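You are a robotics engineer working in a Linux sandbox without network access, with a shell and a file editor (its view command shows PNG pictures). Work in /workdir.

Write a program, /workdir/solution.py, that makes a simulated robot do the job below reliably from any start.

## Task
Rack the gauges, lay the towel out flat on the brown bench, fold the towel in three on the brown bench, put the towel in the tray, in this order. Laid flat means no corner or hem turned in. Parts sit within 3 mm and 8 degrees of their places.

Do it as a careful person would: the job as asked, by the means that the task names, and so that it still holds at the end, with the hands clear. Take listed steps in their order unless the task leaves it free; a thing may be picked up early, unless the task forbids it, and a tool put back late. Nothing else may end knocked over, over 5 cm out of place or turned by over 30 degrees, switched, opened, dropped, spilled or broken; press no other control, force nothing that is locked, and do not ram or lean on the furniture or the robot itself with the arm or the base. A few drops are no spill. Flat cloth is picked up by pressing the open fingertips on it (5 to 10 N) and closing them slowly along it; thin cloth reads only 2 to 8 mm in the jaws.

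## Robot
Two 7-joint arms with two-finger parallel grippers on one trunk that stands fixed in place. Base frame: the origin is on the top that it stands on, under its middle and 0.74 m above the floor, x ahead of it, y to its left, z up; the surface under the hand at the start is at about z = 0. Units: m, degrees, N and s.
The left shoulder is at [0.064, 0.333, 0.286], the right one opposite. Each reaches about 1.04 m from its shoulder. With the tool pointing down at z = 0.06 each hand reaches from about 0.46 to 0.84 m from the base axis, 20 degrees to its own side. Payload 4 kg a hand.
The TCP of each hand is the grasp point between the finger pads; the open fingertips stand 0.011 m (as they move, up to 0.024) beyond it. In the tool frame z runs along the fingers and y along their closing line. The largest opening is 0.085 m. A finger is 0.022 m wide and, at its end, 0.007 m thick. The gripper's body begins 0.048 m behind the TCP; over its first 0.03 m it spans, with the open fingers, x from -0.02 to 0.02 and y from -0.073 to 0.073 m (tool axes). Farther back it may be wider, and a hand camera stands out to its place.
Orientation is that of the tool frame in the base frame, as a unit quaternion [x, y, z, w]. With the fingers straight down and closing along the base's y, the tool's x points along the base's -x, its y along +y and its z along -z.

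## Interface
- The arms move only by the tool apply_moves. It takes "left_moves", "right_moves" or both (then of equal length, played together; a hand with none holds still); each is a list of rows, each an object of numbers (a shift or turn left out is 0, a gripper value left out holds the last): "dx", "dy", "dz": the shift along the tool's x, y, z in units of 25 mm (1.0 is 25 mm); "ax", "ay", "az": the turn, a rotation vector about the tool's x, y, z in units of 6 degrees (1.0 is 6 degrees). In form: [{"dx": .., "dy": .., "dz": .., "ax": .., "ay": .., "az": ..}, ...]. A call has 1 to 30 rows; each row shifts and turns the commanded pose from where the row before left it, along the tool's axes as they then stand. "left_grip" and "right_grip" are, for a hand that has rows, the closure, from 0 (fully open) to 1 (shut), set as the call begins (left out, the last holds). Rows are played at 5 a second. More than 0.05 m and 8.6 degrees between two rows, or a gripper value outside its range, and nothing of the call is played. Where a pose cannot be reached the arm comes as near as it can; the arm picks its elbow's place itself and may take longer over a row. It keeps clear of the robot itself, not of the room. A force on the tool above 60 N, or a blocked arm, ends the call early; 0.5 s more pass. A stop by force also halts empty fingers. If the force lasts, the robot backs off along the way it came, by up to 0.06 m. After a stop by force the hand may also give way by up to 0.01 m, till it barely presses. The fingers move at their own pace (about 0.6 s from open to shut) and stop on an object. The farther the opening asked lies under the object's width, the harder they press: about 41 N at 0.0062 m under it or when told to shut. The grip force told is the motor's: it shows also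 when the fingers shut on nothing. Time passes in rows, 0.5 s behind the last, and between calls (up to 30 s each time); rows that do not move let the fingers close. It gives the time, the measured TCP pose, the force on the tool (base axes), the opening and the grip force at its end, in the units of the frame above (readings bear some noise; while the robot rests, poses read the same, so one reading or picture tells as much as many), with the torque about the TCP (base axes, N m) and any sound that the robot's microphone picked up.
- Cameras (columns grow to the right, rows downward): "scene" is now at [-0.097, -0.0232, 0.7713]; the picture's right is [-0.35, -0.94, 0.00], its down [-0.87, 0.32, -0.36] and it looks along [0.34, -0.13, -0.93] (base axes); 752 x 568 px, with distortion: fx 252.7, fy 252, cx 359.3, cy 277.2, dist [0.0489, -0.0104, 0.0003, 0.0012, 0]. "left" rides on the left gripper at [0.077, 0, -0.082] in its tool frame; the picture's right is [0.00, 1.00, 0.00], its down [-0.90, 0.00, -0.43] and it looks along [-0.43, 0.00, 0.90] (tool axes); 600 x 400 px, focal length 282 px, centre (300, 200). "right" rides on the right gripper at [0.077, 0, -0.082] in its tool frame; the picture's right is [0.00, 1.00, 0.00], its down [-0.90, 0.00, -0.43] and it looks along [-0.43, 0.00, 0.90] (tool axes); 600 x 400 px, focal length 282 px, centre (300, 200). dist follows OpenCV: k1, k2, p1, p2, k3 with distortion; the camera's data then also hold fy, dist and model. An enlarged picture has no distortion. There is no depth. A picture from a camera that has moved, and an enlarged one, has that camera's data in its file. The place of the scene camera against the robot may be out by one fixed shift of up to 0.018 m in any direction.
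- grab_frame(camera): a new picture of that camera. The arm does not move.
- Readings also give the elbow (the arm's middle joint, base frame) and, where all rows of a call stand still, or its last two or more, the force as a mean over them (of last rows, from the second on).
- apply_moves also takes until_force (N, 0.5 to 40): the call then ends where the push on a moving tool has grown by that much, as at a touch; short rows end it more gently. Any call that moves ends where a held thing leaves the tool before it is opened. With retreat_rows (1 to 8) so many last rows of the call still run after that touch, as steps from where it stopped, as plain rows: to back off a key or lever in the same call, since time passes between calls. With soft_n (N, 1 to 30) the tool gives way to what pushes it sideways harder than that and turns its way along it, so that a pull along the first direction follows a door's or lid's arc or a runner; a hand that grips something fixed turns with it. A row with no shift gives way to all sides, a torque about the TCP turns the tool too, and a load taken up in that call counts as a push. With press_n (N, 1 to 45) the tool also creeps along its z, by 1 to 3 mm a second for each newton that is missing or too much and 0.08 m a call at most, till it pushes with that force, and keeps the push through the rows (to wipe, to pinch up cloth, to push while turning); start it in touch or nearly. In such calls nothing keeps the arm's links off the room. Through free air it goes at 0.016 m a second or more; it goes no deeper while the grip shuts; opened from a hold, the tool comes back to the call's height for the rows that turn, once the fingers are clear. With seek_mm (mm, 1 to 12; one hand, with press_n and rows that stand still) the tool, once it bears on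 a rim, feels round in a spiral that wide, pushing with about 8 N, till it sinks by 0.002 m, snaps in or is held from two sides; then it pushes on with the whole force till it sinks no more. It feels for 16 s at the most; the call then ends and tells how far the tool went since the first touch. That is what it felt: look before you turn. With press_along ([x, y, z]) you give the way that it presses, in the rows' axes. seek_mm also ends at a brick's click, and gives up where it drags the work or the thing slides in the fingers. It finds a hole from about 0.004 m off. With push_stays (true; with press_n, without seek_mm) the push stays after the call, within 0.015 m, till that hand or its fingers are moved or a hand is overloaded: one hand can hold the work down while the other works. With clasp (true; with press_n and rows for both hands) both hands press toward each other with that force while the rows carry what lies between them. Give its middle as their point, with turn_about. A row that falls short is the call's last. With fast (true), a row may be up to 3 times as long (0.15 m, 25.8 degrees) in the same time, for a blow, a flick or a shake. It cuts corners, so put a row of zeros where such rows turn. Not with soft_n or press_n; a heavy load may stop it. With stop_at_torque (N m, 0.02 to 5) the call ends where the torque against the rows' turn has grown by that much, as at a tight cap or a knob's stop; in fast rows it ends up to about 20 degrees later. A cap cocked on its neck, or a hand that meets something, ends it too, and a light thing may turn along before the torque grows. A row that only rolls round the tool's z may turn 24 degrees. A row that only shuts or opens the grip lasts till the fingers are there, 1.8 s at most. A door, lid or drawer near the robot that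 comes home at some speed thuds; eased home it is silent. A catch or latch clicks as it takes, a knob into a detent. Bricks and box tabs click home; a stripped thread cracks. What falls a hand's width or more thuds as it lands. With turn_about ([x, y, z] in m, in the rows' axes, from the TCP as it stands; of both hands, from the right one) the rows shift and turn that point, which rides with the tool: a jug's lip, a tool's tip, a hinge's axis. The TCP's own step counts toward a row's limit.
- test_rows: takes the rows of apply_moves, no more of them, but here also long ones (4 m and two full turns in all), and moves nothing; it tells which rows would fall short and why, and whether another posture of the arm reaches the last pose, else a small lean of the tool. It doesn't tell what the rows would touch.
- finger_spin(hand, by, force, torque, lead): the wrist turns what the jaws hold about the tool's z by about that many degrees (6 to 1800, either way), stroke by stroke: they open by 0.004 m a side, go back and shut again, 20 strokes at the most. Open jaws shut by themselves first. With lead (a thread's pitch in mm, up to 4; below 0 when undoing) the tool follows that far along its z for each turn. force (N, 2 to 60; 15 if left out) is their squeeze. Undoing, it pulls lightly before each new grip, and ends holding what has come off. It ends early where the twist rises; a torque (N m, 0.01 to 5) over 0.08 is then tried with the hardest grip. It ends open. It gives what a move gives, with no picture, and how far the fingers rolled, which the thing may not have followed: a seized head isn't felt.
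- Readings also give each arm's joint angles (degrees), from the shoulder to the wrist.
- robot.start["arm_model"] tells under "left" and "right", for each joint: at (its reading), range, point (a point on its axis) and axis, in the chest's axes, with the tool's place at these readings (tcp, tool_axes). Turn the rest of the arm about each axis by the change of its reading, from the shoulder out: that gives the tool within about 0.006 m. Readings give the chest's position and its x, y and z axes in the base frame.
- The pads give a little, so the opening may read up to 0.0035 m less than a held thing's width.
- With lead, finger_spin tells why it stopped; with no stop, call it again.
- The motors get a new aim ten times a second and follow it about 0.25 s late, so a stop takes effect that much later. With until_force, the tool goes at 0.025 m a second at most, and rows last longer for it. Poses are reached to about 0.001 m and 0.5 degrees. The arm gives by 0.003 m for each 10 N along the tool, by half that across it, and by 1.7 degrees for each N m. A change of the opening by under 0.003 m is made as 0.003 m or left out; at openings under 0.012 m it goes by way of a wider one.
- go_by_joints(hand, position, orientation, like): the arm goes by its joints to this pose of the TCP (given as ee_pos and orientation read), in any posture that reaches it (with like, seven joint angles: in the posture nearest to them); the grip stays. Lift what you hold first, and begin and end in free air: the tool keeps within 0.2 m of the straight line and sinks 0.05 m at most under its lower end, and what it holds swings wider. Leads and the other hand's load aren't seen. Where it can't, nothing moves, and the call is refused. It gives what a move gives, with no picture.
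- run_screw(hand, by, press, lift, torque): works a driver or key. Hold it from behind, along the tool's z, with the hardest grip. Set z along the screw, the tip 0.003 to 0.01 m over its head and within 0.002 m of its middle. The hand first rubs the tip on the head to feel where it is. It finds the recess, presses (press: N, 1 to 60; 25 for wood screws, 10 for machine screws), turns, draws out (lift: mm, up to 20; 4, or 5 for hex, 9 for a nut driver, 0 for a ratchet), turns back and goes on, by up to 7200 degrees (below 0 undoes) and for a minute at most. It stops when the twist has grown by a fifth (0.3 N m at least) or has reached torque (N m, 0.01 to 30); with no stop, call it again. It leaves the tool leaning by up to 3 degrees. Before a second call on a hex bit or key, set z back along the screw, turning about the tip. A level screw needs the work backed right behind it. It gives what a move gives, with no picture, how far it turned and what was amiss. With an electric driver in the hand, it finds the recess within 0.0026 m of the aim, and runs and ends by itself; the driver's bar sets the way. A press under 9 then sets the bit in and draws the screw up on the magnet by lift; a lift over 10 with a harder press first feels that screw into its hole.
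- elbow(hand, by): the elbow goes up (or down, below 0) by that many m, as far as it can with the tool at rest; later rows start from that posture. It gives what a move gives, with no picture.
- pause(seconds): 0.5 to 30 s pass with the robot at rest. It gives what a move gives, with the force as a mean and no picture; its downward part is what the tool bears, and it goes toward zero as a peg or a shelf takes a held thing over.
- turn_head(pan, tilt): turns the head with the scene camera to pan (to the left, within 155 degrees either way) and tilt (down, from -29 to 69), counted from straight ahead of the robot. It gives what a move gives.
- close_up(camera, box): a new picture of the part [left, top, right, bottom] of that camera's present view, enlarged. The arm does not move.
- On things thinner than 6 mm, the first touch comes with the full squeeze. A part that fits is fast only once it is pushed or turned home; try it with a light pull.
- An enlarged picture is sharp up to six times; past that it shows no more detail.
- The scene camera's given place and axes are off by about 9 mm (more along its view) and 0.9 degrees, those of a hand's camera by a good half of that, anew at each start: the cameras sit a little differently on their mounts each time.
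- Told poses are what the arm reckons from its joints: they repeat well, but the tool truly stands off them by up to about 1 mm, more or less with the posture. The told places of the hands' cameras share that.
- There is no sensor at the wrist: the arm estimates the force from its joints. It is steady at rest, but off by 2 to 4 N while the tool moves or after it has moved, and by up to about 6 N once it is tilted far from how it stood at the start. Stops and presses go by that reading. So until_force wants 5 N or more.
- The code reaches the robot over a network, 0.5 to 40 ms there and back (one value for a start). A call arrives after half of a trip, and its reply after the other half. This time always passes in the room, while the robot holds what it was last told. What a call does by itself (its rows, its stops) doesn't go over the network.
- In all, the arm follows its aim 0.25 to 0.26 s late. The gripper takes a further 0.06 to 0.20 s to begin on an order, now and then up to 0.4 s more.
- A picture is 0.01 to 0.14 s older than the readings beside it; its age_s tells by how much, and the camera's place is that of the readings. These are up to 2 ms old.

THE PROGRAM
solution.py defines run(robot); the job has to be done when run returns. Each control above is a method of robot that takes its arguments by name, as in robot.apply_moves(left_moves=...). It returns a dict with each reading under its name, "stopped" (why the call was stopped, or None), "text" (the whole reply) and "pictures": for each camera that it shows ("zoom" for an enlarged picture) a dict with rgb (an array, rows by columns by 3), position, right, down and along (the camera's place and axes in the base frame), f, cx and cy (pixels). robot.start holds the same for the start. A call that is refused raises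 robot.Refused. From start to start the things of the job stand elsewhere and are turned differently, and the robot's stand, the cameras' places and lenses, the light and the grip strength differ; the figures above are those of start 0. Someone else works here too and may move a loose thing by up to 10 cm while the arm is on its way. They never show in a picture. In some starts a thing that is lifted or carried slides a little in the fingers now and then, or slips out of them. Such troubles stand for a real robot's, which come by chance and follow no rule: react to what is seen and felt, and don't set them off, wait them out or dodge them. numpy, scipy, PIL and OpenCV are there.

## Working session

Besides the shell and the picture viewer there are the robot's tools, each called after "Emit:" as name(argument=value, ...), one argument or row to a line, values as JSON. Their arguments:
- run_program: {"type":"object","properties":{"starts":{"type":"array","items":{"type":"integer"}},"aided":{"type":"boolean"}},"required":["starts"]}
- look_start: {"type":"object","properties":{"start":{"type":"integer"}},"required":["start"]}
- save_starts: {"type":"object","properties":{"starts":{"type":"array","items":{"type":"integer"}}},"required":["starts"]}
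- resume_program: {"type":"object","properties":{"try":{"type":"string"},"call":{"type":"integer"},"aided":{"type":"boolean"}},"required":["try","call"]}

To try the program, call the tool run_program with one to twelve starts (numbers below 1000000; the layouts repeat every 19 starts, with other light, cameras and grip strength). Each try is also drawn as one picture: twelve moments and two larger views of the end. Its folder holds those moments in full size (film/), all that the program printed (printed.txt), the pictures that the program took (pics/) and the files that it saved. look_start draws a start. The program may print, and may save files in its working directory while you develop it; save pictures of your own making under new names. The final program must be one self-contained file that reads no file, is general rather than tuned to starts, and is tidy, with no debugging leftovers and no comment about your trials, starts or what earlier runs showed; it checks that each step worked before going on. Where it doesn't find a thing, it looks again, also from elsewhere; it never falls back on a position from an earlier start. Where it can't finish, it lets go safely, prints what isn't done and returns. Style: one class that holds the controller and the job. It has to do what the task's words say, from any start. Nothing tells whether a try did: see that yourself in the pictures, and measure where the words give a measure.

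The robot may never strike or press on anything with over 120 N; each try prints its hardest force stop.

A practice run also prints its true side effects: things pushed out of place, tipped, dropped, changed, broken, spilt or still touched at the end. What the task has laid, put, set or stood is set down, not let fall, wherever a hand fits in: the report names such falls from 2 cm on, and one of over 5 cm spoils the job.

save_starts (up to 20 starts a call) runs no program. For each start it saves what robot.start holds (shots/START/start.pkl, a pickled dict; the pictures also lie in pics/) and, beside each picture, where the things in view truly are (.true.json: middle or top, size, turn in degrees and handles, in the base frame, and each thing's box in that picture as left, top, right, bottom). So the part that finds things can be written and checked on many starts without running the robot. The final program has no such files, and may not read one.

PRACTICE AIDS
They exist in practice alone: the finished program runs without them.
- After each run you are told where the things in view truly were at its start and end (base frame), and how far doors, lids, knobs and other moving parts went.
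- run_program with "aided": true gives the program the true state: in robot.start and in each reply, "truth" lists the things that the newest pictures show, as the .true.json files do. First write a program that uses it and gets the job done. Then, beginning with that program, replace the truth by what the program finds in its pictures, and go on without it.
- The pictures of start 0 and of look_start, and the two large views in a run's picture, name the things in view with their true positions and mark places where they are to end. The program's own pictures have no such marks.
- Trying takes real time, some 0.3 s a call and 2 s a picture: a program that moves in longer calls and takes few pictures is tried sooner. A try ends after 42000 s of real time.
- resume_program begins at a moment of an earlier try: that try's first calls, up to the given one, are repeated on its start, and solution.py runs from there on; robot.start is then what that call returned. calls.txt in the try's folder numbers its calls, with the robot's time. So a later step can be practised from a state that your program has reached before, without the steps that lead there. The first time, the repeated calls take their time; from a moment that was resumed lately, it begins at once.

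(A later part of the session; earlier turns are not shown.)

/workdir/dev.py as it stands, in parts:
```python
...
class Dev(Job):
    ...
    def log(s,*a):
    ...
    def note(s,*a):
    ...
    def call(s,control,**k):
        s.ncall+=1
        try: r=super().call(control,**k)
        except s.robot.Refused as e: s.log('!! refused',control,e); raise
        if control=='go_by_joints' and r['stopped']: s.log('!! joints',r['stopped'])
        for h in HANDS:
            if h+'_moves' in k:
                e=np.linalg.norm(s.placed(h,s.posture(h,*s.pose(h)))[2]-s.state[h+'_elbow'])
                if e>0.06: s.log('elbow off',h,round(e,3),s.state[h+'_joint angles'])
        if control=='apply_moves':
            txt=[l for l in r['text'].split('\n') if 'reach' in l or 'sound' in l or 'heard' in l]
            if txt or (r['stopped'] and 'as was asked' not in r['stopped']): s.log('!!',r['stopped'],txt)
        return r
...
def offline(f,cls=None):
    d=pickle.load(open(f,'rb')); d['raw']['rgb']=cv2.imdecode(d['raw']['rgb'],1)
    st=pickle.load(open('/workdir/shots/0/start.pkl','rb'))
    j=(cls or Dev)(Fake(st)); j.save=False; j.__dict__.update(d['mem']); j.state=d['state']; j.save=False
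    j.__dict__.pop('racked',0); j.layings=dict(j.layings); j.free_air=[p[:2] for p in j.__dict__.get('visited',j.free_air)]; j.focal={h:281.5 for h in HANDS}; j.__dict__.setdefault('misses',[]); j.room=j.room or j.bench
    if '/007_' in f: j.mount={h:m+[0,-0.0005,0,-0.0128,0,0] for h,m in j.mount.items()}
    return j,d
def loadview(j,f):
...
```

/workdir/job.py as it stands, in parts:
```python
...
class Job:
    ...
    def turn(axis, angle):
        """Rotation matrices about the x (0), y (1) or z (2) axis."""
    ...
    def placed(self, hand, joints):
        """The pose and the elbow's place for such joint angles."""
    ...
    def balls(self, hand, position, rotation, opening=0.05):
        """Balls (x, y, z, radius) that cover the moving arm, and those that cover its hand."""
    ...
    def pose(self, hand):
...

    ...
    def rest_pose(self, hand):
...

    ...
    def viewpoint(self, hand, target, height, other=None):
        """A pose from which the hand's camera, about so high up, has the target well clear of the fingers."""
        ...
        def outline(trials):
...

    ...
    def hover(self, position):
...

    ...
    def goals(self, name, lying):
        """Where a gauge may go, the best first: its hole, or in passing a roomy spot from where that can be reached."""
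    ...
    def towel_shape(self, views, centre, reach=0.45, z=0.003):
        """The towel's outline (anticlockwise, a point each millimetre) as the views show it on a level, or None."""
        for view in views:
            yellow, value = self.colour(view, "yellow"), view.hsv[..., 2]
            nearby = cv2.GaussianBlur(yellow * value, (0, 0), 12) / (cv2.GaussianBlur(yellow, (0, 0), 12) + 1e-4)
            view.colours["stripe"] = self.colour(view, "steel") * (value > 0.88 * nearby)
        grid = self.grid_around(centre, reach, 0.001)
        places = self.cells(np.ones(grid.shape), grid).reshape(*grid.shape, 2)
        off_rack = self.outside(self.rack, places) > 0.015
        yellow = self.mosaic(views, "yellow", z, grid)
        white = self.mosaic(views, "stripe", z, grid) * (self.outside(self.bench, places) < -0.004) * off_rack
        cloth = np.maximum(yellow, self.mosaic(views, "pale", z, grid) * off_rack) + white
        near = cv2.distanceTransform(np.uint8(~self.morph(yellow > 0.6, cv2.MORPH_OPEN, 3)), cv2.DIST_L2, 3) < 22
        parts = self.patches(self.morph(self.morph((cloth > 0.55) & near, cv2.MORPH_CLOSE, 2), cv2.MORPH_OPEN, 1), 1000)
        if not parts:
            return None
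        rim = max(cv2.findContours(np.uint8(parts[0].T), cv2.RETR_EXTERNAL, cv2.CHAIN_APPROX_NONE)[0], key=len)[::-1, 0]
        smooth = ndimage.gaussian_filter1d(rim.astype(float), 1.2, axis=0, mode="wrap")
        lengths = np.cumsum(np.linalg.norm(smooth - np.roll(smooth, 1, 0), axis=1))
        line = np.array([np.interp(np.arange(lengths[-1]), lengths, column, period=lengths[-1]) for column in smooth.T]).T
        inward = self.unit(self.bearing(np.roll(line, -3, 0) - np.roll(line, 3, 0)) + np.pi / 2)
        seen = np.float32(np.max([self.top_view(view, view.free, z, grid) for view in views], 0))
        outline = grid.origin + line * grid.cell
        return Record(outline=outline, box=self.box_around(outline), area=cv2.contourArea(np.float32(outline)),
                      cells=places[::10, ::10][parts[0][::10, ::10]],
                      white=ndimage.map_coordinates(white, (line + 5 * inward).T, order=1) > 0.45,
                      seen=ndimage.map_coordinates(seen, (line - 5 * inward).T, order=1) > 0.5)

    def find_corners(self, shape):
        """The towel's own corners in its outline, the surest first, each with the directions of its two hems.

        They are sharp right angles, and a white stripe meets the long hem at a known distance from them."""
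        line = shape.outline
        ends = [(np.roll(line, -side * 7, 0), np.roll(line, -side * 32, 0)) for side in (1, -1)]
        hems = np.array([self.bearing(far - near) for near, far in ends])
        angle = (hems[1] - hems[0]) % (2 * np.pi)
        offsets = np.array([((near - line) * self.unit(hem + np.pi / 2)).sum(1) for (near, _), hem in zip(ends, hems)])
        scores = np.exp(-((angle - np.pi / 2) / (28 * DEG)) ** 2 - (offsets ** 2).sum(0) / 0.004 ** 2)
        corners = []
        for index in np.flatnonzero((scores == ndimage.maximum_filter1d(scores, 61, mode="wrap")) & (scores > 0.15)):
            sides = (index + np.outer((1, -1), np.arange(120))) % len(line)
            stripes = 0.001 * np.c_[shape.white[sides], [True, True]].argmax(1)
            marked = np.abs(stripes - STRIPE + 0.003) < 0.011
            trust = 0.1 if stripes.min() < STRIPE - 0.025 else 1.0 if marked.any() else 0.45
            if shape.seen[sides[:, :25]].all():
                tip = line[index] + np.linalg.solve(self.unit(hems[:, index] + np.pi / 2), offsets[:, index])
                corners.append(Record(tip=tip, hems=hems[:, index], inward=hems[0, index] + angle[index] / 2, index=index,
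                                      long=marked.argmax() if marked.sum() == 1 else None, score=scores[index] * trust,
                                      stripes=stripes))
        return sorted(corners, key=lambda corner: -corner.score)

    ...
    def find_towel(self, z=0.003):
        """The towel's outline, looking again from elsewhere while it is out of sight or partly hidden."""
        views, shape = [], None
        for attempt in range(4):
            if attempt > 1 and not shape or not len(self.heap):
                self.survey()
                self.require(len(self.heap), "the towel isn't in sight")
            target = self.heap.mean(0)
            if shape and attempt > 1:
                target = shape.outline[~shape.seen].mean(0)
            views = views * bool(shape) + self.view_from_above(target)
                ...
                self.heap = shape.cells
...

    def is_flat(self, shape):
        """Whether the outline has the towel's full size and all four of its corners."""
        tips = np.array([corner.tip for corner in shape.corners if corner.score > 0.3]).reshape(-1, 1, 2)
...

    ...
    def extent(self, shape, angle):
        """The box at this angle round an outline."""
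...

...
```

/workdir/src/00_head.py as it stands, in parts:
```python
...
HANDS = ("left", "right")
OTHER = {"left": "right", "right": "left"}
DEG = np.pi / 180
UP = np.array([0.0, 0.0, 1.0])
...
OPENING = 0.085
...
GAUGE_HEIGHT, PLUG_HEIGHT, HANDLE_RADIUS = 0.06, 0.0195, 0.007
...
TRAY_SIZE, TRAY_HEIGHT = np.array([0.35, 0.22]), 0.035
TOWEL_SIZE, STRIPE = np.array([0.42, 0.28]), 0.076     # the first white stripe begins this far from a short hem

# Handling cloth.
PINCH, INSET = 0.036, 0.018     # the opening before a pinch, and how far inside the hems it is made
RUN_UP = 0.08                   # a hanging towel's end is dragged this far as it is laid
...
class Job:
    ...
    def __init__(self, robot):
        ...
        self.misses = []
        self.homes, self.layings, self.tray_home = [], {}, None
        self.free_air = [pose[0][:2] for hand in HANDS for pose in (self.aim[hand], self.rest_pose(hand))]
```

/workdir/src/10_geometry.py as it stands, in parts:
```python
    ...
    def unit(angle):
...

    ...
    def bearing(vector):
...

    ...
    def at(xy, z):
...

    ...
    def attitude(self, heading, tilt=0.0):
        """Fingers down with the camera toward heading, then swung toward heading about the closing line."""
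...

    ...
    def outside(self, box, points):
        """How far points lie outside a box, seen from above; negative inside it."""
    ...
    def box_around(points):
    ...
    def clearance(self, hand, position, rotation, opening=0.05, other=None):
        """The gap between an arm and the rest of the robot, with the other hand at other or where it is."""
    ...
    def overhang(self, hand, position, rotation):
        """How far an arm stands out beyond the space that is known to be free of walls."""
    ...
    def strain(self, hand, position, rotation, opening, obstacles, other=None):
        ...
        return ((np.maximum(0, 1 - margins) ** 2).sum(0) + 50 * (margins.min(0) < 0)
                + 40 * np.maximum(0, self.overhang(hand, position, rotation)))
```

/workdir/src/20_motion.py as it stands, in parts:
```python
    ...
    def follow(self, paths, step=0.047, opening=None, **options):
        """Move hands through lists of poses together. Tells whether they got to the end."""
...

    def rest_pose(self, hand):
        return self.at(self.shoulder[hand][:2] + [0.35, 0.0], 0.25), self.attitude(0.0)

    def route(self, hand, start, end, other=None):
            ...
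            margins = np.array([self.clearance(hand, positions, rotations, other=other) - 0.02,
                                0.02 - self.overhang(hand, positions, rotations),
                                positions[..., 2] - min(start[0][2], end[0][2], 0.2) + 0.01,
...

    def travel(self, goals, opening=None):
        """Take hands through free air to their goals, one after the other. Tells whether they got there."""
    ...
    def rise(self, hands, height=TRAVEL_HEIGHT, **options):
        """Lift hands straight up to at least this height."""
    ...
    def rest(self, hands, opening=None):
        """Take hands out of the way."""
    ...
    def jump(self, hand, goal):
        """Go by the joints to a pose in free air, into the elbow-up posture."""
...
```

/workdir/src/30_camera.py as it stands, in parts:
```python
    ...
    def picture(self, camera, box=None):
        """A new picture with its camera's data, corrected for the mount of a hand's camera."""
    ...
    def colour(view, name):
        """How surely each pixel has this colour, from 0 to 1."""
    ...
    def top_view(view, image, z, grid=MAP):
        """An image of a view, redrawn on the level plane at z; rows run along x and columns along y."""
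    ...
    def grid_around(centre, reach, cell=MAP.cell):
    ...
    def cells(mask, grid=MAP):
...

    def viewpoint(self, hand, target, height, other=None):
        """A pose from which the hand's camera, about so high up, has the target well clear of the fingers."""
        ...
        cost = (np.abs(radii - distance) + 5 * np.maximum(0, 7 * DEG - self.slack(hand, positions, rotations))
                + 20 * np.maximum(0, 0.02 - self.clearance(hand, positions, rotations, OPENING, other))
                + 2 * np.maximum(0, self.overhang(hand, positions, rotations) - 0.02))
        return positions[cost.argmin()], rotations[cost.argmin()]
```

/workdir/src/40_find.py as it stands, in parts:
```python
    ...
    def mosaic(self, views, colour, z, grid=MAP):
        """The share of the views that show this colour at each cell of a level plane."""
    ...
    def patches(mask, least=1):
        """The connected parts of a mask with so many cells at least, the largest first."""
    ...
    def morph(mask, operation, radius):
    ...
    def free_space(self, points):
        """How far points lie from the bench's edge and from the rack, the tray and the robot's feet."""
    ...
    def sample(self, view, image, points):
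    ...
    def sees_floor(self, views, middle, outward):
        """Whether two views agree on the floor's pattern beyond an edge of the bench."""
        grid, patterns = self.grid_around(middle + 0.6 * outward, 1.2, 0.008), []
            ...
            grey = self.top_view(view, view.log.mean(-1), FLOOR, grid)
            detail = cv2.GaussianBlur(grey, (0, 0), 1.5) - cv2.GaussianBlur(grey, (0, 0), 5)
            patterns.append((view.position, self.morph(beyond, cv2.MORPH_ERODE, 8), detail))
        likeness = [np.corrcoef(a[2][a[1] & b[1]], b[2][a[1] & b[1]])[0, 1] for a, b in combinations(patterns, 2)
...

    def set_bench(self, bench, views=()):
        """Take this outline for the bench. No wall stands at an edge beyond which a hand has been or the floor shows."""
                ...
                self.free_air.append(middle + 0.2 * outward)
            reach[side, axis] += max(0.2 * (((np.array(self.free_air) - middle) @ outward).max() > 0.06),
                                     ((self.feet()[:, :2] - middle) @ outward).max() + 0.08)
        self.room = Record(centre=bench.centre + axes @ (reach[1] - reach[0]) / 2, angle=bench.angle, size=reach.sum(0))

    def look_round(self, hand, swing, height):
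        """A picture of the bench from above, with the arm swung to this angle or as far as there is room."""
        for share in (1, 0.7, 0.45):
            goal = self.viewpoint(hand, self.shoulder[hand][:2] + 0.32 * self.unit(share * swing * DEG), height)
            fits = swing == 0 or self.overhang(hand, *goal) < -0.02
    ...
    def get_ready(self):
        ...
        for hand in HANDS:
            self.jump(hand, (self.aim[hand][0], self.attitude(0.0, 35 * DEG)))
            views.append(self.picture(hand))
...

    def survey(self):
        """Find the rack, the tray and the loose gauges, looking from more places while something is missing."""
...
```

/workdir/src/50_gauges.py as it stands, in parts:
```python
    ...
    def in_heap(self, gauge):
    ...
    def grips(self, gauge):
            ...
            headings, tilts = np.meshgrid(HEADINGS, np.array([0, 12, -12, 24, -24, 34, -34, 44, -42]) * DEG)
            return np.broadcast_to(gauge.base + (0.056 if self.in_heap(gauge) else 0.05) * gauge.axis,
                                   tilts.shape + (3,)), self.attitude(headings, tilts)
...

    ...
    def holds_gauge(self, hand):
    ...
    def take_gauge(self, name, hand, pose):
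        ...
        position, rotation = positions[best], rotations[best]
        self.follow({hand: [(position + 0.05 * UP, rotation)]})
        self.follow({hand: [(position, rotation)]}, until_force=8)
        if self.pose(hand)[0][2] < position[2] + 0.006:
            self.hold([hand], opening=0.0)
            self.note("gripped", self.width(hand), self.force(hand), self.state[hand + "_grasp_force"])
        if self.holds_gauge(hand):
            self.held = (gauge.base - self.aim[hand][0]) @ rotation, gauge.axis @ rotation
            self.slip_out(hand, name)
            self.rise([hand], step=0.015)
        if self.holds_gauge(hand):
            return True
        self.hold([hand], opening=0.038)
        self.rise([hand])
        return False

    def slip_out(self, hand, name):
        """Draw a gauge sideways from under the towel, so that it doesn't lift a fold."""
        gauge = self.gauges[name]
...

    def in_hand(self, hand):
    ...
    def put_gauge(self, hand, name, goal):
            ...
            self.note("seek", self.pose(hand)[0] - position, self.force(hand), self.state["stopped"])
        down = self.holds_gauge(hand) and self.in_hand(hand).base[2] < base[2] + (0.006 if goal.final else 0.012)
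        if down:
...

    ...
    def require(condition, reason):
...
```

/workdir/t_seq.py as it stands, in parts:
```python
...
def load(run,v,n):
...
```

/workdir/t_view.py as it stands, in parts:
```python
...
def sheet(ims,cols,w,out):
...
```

View /workdir/v/sheet.png

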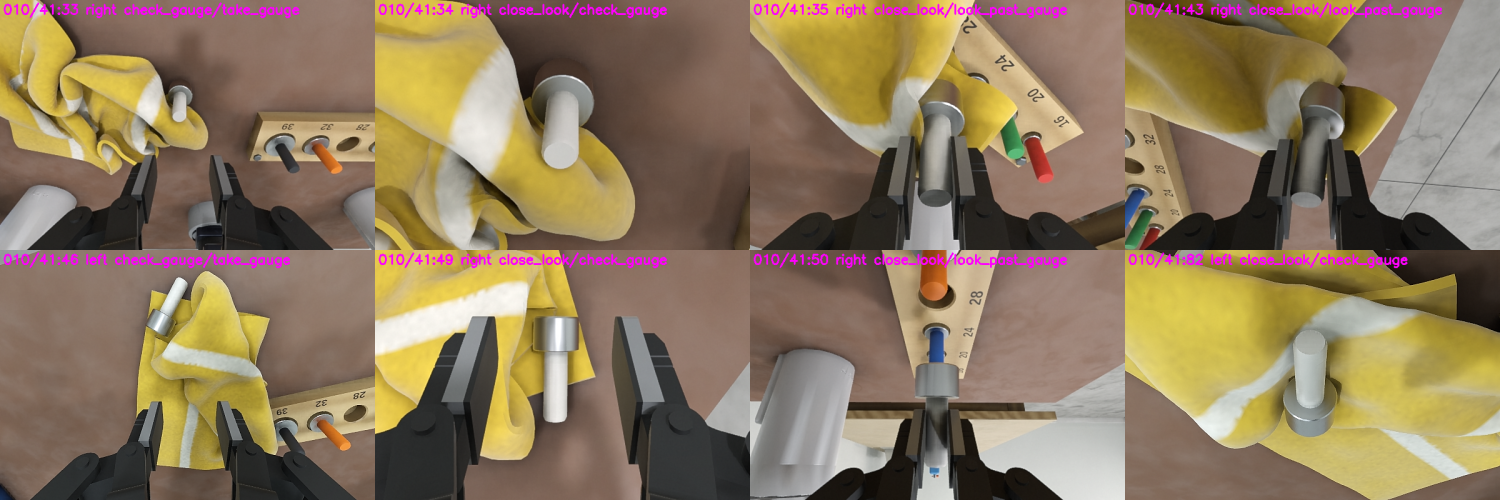

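```bash
cd /workdir && cat > t_gap.py <<'EOF'
from t_seq import *
j,d=offline('runs/010_start50/v020.pkl')
def aa(j,pl,pr):
    a=np.concatenate(j.balls('left',*pl),-2)[2:]; b=np.concatenate(j.balls('right',*pr),-2)[2:]
    D=np.linalg.norm(a[:,None,:3]-b[:,:3],axis=-1)-a[:,3:]-b[:,3]; i,k=np.unravel_index(D.argmin(),D.shape); return round(D.min(),3),int(i),int(k)
g=j.placed('left',np.radians([-52.195,63.594,48.886,-12.994,66.541,-92.106]))[:2]
print('refused 50',aa(j,(j.hover(g[0]),g[1]),j.rest_pose('right')))
R=[]
for f in glob.glob('runs/010_*/v*.pkl'):
    d=pickle.load(open(f,'rb')); j.state=d['state']; R.append((aa(j,j.pose('left'),j.pose('right')),f[14:21],d['who'][:14]))
R.sort(); print([r for r in R[:60:4]])
for run,v in (('010/42',40),('010/42',42),('010/42',46),('010/43',41),('010/43',47),('010/39',46),('010/40',47)):
    j,d=offline(f'runs/{run.replace("/","_start")}/v{v:03d}.pkl'); target=j.heap.mean(0); goals={}
    for hand in sorted(HANDS, key=lambda hand: abs(np.linalg.norm(target - j.shoulder[hand][:2]) - 0.4)):
        goals[hand] = j.viewpoint(hand, target, 0.48, goals.get(OTHER[hand]) or j.rest_pose(OTHER[hand]))
    print(run,v,aa(j,goals['left'],goals['right']),[round(np.linalg.norm(goals[h][0]-j.pose(h)[0]),3) for h in HANDS])
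j,vs=load('010/42',50,2); sh=j.towel_shape(vs,j.heap.mean(0)); print(sh.box)
e=np.flatnonzero(np.diff(sh.white.astype(int))); u=(sh.outline[e]-sh.box.centre)@j.turn(2,sh.box.angle)[:2,:2]; print(u.T)
b=j.extent(sh,sh.box.angle); print(b)
EOF
python3 t_gap.py
```

```text
refused 50 (np.float64(0.01), 14, 15)
[((np.float64(-0.02), 14, 24), '39/v045', 'view_from_abov'), ((np.float64(-0.015), 14, 24), '39/v061', 'view_from_abov'), ((np.float64(-0.011), 24, 13), '48/v065', 'view_from_abov'), ((np.float64(-0.003), 11, 9), '50/v169', 'view_from_abov'), ((np.float64(0.003), 13, 24), '49/v039', 'view_from_abov'), ((np.float64(0.006), 24, 13), '38/v053', 'view_from_abov'), ((np.float64(0.008), 13, 24), '39/v037', 'view_from_abov'), ((np.float64(0.009), 24, 13), '48/v057', 'view_from_abov'), ((np.float64(0.011), 23, 12), '43/v045', 'sight_pinch/<g'), ((np.float64(0.013), 0, 8), '39/v060', 'sight_pinch/<g'), ((np.float64(0.015), 13, 24), '42/v057', 'view_from_abov'), ((np.float64(0.017), 0, 19), '41/v096', 'view_from_abov'), ((np.float64(0.017), 23, 12), '43/v042', 'sight_pinch/<g'), ((np.float64(0.02), 11, 18), '49/v044', 'sight_pinch/<g'), ((np.float64(0.021), 6, 9), '41/v107', 'view_from_abov')]
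010/42 40 (np.float64(-0.021), 22, 23) [np.float64(0.001), np.float64(0.188)]
010/42 42 (np.float64(0.029), 14, 24) [np.float64(0.0), np.float64(0.001)]
010/42 46 (np.float64(0.017), 23, 24) [np.float64(0.0), np.float64(0.001)]
010/43 41 (np.float64(-0.025), 14, 13) [np.float64(0.001), np.float64(0.472)]
010/43 47 (np.float64(-0.035), 13, 24) [np.float64(0.312), np.float64(0.001)]
010/39 46 (np.float64(-0.02), 14, 24) [np.float64(0.0), np.float64(0.0)]
010/40 47 (np.float64(-0.035), 13, 24) [np.float64(0.327), np.float64(0.0)]
namespace(centre=array([0.3552, 0.1382]), size=array([0.4448, 0.2852]), angle=1.5678158500609345)
[[-0.1431 -0.1302 -0.02   -0.0062  0.1042  0.1201  0.1251  0.1093 -0.0007 -0.0145 -0.1256 -0.1393]
 [-0.1387 -0.138  -0.1353 -0.135  -0.1363 -0.1368  0.1395  0.1398  0.1405  0.1401  0.14    0.1408]]
namespace(centre=array([0.3536, 0.1385]), angle=1.5678158500609345, size=array([0.4438, 0.281 ]))
```

```bash
cd /workdir && cp -r src src_010 && python3 - <<'EOF'
import re
def sub(f,a,b,n=1):
    s=open(f).read(); assert s.count(a)>=1,(f,a); open(f,'w').write(s.replace(a,b) if n==0 else s.replace(a,b,n))
H='src/00_head.py'
sub(H,'TOWEL_SIZE, STRIPE = np.array([0.42, 0.28]), 0.076     # the first white stripe begins this far from a short hem',
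 'TOWEL_SIZE = np.array([0.44, 0.28])\nSTRIPES = np.array([0.077, 0.097])      # how far from the two short hems the first white stripes begin')
sub(H,'PINCH, INSET = 0.036, 0.018 ','PINCH, INSET = 0.044, 0.020 ')
sub(H,'''        self.homes, self.layings, self.tray_home = [], {}, None
''','''        self.homes, self.layings, self.tray_home = [], {}, None
        self.last_holds = np.full((1, 2), np.inf)
        self.rest_swing = dict.fromkeys(HANDS, 0.0)
''')
sub('src/10_geometry.py','+ 40 * np.maximum(0, self.overhang(hand, position, rotation)))','+ 400 * np.maximum(0, self.overhang(hand, position, rotation)))\n')
sub('src/20_motion.py','''    def rest_pose(self, hand):
        return self.at(self.shoulder[hand][:2] + [0.35, 0.0], 0.25), self.attitude(0.0)
''','''    def rest_pose(self, hand, swing=None):
        swing = self.rest_swing[hand] if swing is None else swing
        return self.at(self.shoulder[hand][:2] + 0.35 * self.unit(swing), 0.25), self.attitude(swing)
''')
sub('src/20_motion.py','0.02 - self.overhang(hand, positions, rotations),','0.01 - self.overhang(hand, positions, rotations),')
open('src/20_motion.py','a').write('\n')
sub('src/30_camera.py','''    def viewpoint(self, hand, target, height, other=None):''','''    def viewpoint(self, hand, target, height):''')
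sub('src/30_camera.py','''20 * np.maximum(0, 0.02 - self.clearance(hand, positions, rotations, OPENING, other))
                + 2 * np.maximum(0, self.overhang(hand, positions, rotations) - 0.02))''','''20 * np.maximum(0, 0.03 - self.clearance(hand, positions, rotations, OPENING))
                + 20 * np.maximum(0, self.overhang(hand, positions, rotations)))''')
F='src/40_find.py'
sub(F,'''            detail = cv2.GaussianBlur(grey, (0, 0), 1.5) - cv2.GaussianBlur(grey, (0, 0), 5)
''','''            slopes = np.gradient(cv2.GaussianBlur(grey, (0, 0), 2) - cv2.GaussianBlur(grey, (0, 0), 6))
            detail = np.tanh(300 * (slopes[0] * outward[1] - slopes[1] * outward[0]))
''')
sub(F,'''"""Whether two views agree on the floor's pattern beyond an edge of the bench."""''','''"""Whether two views agree on how the floor's pattern changes along an edge of the bench, beyond it."""''')
sub(F,'''            reach[side, axis] += max(0.2 * (((np.array(self.free_air) - middle) @ outward).max() > 0.06),''','''            reach[side, axis] += max(0.2 if ((np.array(self.free_air) - middle) @ outward).max() > 0.06 else -0.01,''')
sub(F,'''angle=bench.angle, size=reach.sum(0))
''','''angle=bench.angle, size=reach.sum(0))
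        for hand in HANDS:
            swings = np.sign(self.shoulder[hand][1]) * np.array([35, 24, 12]) * DEG
            self.rest_swing[hand] = next((swing for swing in swings
                                          if self.overhang(hand, *self.rest_pose(hand, swing)) < -0.05), 0.0)
''')
sub(F,'''self.jump(hand, (self.aim[hand][0], self.attitude(0.0, 35 * DEG)))''','''self.jump(hand, (self.aim[hand][0], self.attitude(np.sign(self.shoulder[hand][1]) * 100 * DEG)))''')
G='src/50_gauges.py'
sub(G,'''gauge.base + (0.056 if self.in_heap(gauge) else 0.05) * gauge.axis''','''gauge.base + (0.06 if self.in_heap(gauge) else 0.05) * gauge.axis''')
sub(G,'''        self.follow({hand: [(position + 0.05 * UP, rotation)]})
        self.follow({hand: [(position, rotation)]}, until_force=8)
''','''        narrow = self.in_heap(gauge) and gauge.axis[2] == 1
        self.follow({hand: [(position + 0.05 * UP, rotation)]}, opening=0.021 if narrow else None)
        self.follow({hand: [(position, rotation)]}, until_force=8)
''')
sub(G,'''        if self.holds_gauge(hand):
            self.held = (gauge.base - self.aim[hand][0]) @ rotation, gauge.axis @ rotation
            self.slip_out(hand, name)
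            self.rise([hand], step=0.015)
        if self.holds_gauge(hand):
            return True
''','''        if self.holds_gauge(hand):
            self.held = (gauge.base - self.aim[hand][0]) @ rotation, gauge.axis @ rotation
            with_cloth = narrow and self.width(hand) > 2 * HANDLE_RADIUS + 0.001
            self.slip_out(hand, name)
            if with_cloth:
                self.follow({hand: [(self.aim[hand][0] - 0.008 * UP, rotation)]}, until_force=6)
                self.gauges[name] = Record(base=self.at(self.in_hand(hand).base, 0.0), axis=UP)
            else:
                self.rise([hand], step=0.015)
                if self.holds_gauge(hand):
                    return True
''')
sub(G,'(0.006 if goal.final else 0.012)','(0.009 if goal.final else 0.006)')
sub(G,'''    def slip_out(self''','''    def slip_out(self''')
sub('dev.py','''        s.ncall+=1
        try: r=super().call(control,**k)
        except s.robot.Refused as e: s.log('!! refused',control,e); raise
''','''        try: r=super().call(control,**k)
        except s.robot.Refused as e:
            g=(np.array(k['position']),Rotation.from_quat(k['orientation']).as_matrix()) if 'position' in k else None
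            s.log('!! refused',control,str(e)[:40],g and (k['hand'],g[0],round(s.clearance(k['hand'],*g),3),round(s.clearance(k['hand'],*s.aim[k['hand']]),3),sys._getframe(3).f_code.co_name,sys._getframe(4).f_code.co_name)); raise
        s.ncall+=1
        if s.room is not None:
            for h in HANDS:
                o=s.outside(s.room,np.array(s.state[h+'_elbow']))+0.055
                if o>0.0 and control=='apply_moves': s.log('!! elbow near wall',h,round(o,3),s.state[h+'_elbow'])
''')
sub('dev.py','if e>0.06:','if e>0.1:')
sub('dev.py',"j.room=j.room or j.bench","j.room=j.room or j.bench; j.last_holds=j.__dict__.get('last_holds')")
EOF
cat > src/60_towel_sight.py <<'EOF'

    # ------------------------------------------------------------------ seeing the towel

    def towel_shape(self, views, centre, reach=0.45, z=0.003):
        """The towel's outline (anticlockwise, a point each millimetre) as the views show it on a level, or None."""
        for view in views:
            yellow, value = self.colour(view, "yellow"), view.hsv[..., 2]
            nearby = cv2.GaussianBlur(yellow * value, (0, 0), 12) / (cv2.GaussianBlur(yellow, (0, 0), 12) + 1e-4)
            view.colours["stripe"] = self.colour(view, "steel") * (value > 0.88 * nearby)
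        grid = self.grid_around(centre, reach, 0.001)
        places = self.cells(np.ones(grid.shape), grid).reshape(*grid.shape, 2)
        off_rack = self.outside(self.rack, places) > 0.015
        yellow = self.mosaic(views, "yellow", z, grid)
        between = self.morph(yellow > 0.5, cv2.MORPH_CLOSE, 16)
        white = self.mosaic(views, "stripe", z, grid) * (between | (self.outside(self.bench, places) < -0.004) & off_rack)
        cloth = np.maximum(yellow, self.mosaic(views, "pale", z, grid) * off_rack) + white
        near = cv2.distanceTransform(np.uint8(~self.morph(yellow > 0.6, cv2.MORPH_OPEN, 3)), cv2.DIST_L2, 3) < 22
        parts = self.patches(self.morph(self.morph((cloth > 0.55) & near, cv2.MORPH_CLOSE, 2), cv2.MORPH_OPEN, 1), 1000)
        if not parts:
            return None
        rim = max(cv2.findContours(np.uint8(parts[0].T), cv2.RETR_EXTERNAL, cv2.CHAIN_APPROX_NONE)[0], key=len)[::-1, 0]
        smooth = ndimage.gaussian_filter1d(rim.astype(float), 1.2, axis=0, mode="wrap")
        lengths = np.cumsum(np.linalg.norm(smooth - np.roll(smooth, 1, 0), axis=1))
        line = np.array([np.interp(np.arange(lengths[-1]), lengths, column, period=lengths[-1]) for column in smooth.T]).T
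        outline = grid.origin + line * grid.cell
        inward = self.unit(self.bearing(np.roll(line, -3, 0) - np.roll(line, 3, 0)) + np.pi / 2)
        seen = np.max([self.sample(view, view.free, self.at(outline - 0.005 * inward, z)) for view in views], 0)
        return Record(outline=outline, inward=inward, seen=seen > 0, box=self.box_around(outline), grid=grid, white=white,
                      area=cv2.contourArea(np.float32(outline)), cells=places[::10, ::10][parts[0][::10, ::10]])

    @staticmethod
    def on_stripe(shape, points):
        return ndimage.map_coordinates(shape.white, np.moveaxis((points - shape.grid.origin) / shape.grid.cell, -1, 0), order=1) > 0.45

    def find_corners(self, shape):
        """The towel's own corners in its outline, the surest first, each with the directions of its two hems.

        They are sharp right angles, and a white stripe meets the long hem at a known distance from them."""
        line, white = shape.outline, self.on_stripe(shape, shape.outline + 0.005 * shape.inward)
        ends = [(np.roll(line, -side * 7, 0), np.roll(line, -side * 32, 0)) for side in (1, -1)]
        hems = np.array([self.bearing(far - near) for near, far in ends])
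        angle = (hems[1] - hems[0]) % (2 * np.pi)
        offsets = np.array([((near - line) * self.unit(hem + np.pi / 2)).sum(1) for (near, _), hem in zip(ends, hems)])
        scores = np.exp(-((angle - np.pi / 2) / (28 * DEG)) ** 2 - (offsets ** 2).sum(0) / 0.004 ** 2)
        corners = []
        for index in np.flatnonzero((scores == ndimage.maximum_filter1d(scores, 61, mode="wrap")) & (scores > 0.15)):
            sides = (index + np.outer((1, -1), np.arange(120))) % len(line)
            stripes = 0.001 * np.c_[white[sides], [True, True]].argmax(1)
            marked = np.abs(stripes[:, None] - STRIPES).min(1) < 0.009
            trust = 0.1 if stripes.min() < STRIPES[0] - 0.025 else 1.0 if marked.any() else 0.45
            if shape.seen[sides[:, :25]].all():
                tip = line[index] + np.linalg.solve(self.unit(hems[:, index] + np.pi / 2), offsets[:, index])
                corners.append(Record(tip=tip, hems=hems[:, index], score=scores[index] * trust,
                                      long=marked.argmax() if marked.sum() == 1 else None))
        return sorted(corners, key=lambda corner: -corner.score)

    def straight_edges(self, shape):
        """The long straight stretches of an outline, each as its points."""
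        line = shape.outline
        bends = np.sort([np.linalg.norm(line - bend, axis=1).argmin() for bend in cv2.approxPolyDP(np.float32(line), 0.002, True)])
        spans = []
        for first, last in permutations(bends, 2):
            points = line[np.arange(first, first + (last - first) % len(line) + 1) % len(line)]
            chord = points[-1] - points[0]
            offsets = (points - points[0]) @ self.unit(self.bearing(chord) + np.pi / 2)
            length = np.linalg.norm(chord)
            if length > 0.2 and np.abs(offsets).max() < 0.005 + 0.02 * length and np.abs(offsets[[20, -21]]).max() < 0.007:
                spans.append((first, points))
        return [points for first, points in spans
                if not any(other is not points and (first - start) % len(line) + len(points) <= len(other) for start, other in spans)]

    def judge_edge(self, shape, points):
        """How doubtful it is that a straight edge is a whole hem, and that hem's length.

        The stripes meet a long hem squarely and run alongside a short one."""
        length, angle = np.linalg.norm(points[-1] - points[0]), self.bearing(points[-1] - points[0])
        slants, depths = np.arange(-45, 46, 3) * DEG, np.array([0.007, 0.03, 0.055])
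        across = self.unit(angle + np.pi / 2 + slants) / np.cos(slants)[:, None]
        crossing = self.on_stripe(shape, points[:, None, None] + depths[:, None, None] * across).all(1).sum(0)
        slant = np.average(slants, weights=crossing ** 4) if crossing.max() > 6 else np.pi
        depths = STRIPES[0] + np.arange(0, 0.04, 0.004)
        alongside = self.on_stripe(shape, points[40:-40, None] + depths[:, None] * self.unit(angle + np.pi / 2)).mean(0).max()
        missing = np.abs(1 - length / TOWEL_SIZE)
        return min((min(3.0, (slant / (9 * DEG)) ** 2) + 8 * missing[0], TOWEL_SIZE[0]),
                   (0.3 + 5 * (1 - alongside) + 12 * missing[1] + 5 * (crossing.max() > 6), TOWEL_SIZE[1]))

    def extent(self, shape, angle):
        """The box whose sides fit an outline best, with its length near this angle, and how far its corners are from that."""
        angle = shape.box.angle + np.round((angle - shape.box.angle) / (np.pi / 2)) * np.pi / 2
        sides = np.round((self.bearing(shape.inward) - angle) / (np.pi / 2)) % 4
        local = (shape.outline - shape.box.centre) @ self.turn(2, angle)[:2, :2]
        lines = []
        for side in range(4):
            points = local[sides == side]
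            slope, offset = np.polyfit(points[:, 1 - side % 2], points[:, side % 2], 1)
            lines.append([1, -slope, offset] if side % 2 == 0 else [-slope, 1, offset])
        pairs = np.array([[lines[a], lines[b]] for a, b in ((2, 1), (2, 3), (0, 3), (0, 1))])
        corners = shape.box.centre + np.linalg.solve(pairs[..., :2], pairs[..., 2:])[..., 0] @ self.turn(2, angle)[:2, :2].T
        length, width = corners[[0, 1]] - corners[[3, 2]], corners[[1, 2]] - corners[[0, 3]]
        return Record(centre=corners.mean(0), angle=self.bearing(length.sum(0)), tips=corners,
                      size=np.linalg.norm([length.mean(0), width.mean(0)], axis=1),
                      skew=np.linalg.norm(length[0] - length[1]),
                      gap=np.linalg.norm(shape.outline - corners[:, None], axis=-1).min(1).max())

    def view_from_above(self, target, rank=0):
        """A picture of a place by the hand that is best placed for it (rank 0) or by the other."""
        hand = sorted(HANDS, key=lambda hand: abs(np.linalg.norm(target - self.shoulder[hand][:2]) - 0.4))[rank]
        self.rise(HANDS)
        self.rest([OTHER[hand]]) or self.rest(HANDS)
        self.travel({hand: self.viewpoint(hand, target, 0.5)}, OPENING)
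        return self.picture(hand)

    def find_towel(self, z=0.003):
        """The towel's outline, looking again from elsewhere while it is out of sight or partly hidden."""
        views, shape = [], None
        for attempt in range(5):
            if attempt > 1 and not shape or not len(self.heap):
                self.survey()
                self.require(len(self.heap), "the towel isn't in sight")
            target = self.heap.mean(0)
            if shape:
                target = (target + shape.outline[~shape.seen].mean(0)) / 2
            views = views * bool(shape) + [self.view_from_above(target, attempt // 2 % 2 if shape else attempt % 2)]
            if shape := self.towel_shape(views, self.heap.mean(0), z=z):
                self.heap = shape.cells
                if (~shape.seen).sum() < 10:
                    break
        self.require(shape, "the towel isn't in sight")
        self.note("towel", shape.box.centre, round(shape.box.angle / DEG), shape.box.size, round(shape.area / TOWEL_SIZE.prod(), 3), len(views))
        return shape

    def is_flat(self, shape):
        """Whether the outline has the towel's full size and all four of its corners."""
        if shape.area < 0.95 * TOWEL_SIZE.prod():
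            return False
        box = self.extent(shape, shape.box.angle)
        self.note("flat?", box.size, box.skew, box.gap, self.free_space(shape.outline).min())
        return (box.gap < 0.012 and box.skew < 0.025 and (box.size > TOWEL_SIZE - 0.013).all()
                and self.free_space(shape.outline).min() > -0.005)
EOF
./build.sh; cat > t_corner.py <<'EOF'
from dev import *
import glob
def draw(j,vs,c,z=0.003,size=500,reach=0.28,txt=''):
    sh=j.towel_shape(vs,c,z=z)
    if sh: c=sh.box.centre
    g=j.grid_around(c,reach,2*reach/size)
    T=[j.top_view(v,np.dstack([v.rgb*v.free[...,None],v.free]).astype(np.float32),z,g) for v in vs]; S=sum(T)
    im=np.uint8(S[...,:3]/np.maximum(S[...,3:],1e-3))[:size,:size][::-1,::-1].copy()
    px=lambda p:tuple(np.int32((size-1-(p-g.origin)[::-1]/g.cell)))
    if sh:
        for p in sh.outline[::8]: cv2.circle(im,px(p),0,(0,0,0),-1)
        for k in j.find_corners(sh):
            if k.score>0.1: cv2.putText(im,'%.1f'%k.score,tuple(np.clip(px(k.tip),12,[size-25,size-4])),0,.4,(0,255,255),1,cv2.LINE_AA)
        for e in j.straight_edges(sh):
            d,F=j.judge_edge(sh,e); cv2.line(im,px(e[0]),px(e[-1]),(255,0,0) if F>0.3 else (0,0,255),1); cv2.putText(im,'%.1f'%d,px(e[len(e)//2]),0,.5,(255,255,255),2)
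        txt+=' %.3fx%.3f a%.2f'%(*sh.box.size,sh.area/TOWEL_SIZE.prod())
    cv2.putText(im,txt,(3,14),0,.45,(255,0,255),2)
    return im
def grid(ims,cols,out='v/sheet.png'):
    while len(ims)%cols: ims.append(ims[0]*0)
    cv2.imwrite(out,np.vstack([np.hstack(ims[i:i+cols]) for i in range(0,len(ims),cols)])[...,::-1])
EOF
time python3 t_seq.py 260 6 010/38:54,60,64 010/40:47,53,59 010/43:47,53 010/44:59,63,66 010/46:45,49 010/48:46,66 010/49:43,46 010/54:46,55 010/42:46,50,54 010/39:46,58
cat > t_floor2.py <<'EOF'
from t_seq import *
for s in (38,39,41,48,54):
    j,d=offline(f'runs/010_start{s}/v012.pkl'); vs=[loadview(j,f'runs/010_start{s}/v{k:03d}.pkl') for k in range(3,13) if k!=7]
    out=[]; j.note=lambda *a: out.append('%s%s'%(np.round(a[1]).astype(int),a[2][:2])); j.set_bench(j.bench,vs); print(s,*out,np.degrees(list(j.rest_swing.values())))
for v in (46,50,54):
    j,vs=load('010/42',v,2); j.note=print; print(j.is_flat(j.towel_shape(vs,j.heap.mean(0))))
j,vs=load('010/39',46,4); j.note=print; print(j.is_flat(j.towel_shape(vs,j.heap.mean(0))))
EOF
python3 t_floor2.py
```

```text
38 [ 0 -1][] [1 0][0.6  0.18] [0 1][-0.29] [-1  0][] [  0. -35.]
39 [ 0 -1][] [1 0][0.78 0.43] [0 1][] [-1  0][] [ 35. -12.]
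41 [ 0 -1][-0.04] [1 0][0.39 0.38] [0 1][] [-1  0][] [35.  0.]
48 [-1 -1][-0.19] [ 1 -1][0.62] [1 1][] [-1  1][0.37 0.25] [0. 0.]
54 [ 0 -1][] [1 0][-0.05] [0 1][0.08 0.06] [-1  0][0.37 0.29] [  0. -35.]
real	0m24.720s
user	0m26.412s
sys	0m1.466s
Traceback (most recent call last):
  File "/workdir/t_floor2.py", line 6, in <module>
    j,vs=load('010/42',v,2); j.note=print; print(j.is_flat(j.towel_shape(vs,j.heap.mean(0))))
                                                 ~~~~~~~~~^^^^^^^^^^^^^^^^^^^^^^^^^^^^^^^^^^
  File "/workdir/job.py", line 1254, in is_flat
    self.note("flat?", box.size, box.skew, box.gap, self.free_space(shape.outline).min())
                                 ^^^^^^^^
AttributeError: 'types.SimpleNamespace' object has no attribute 'skew'
```

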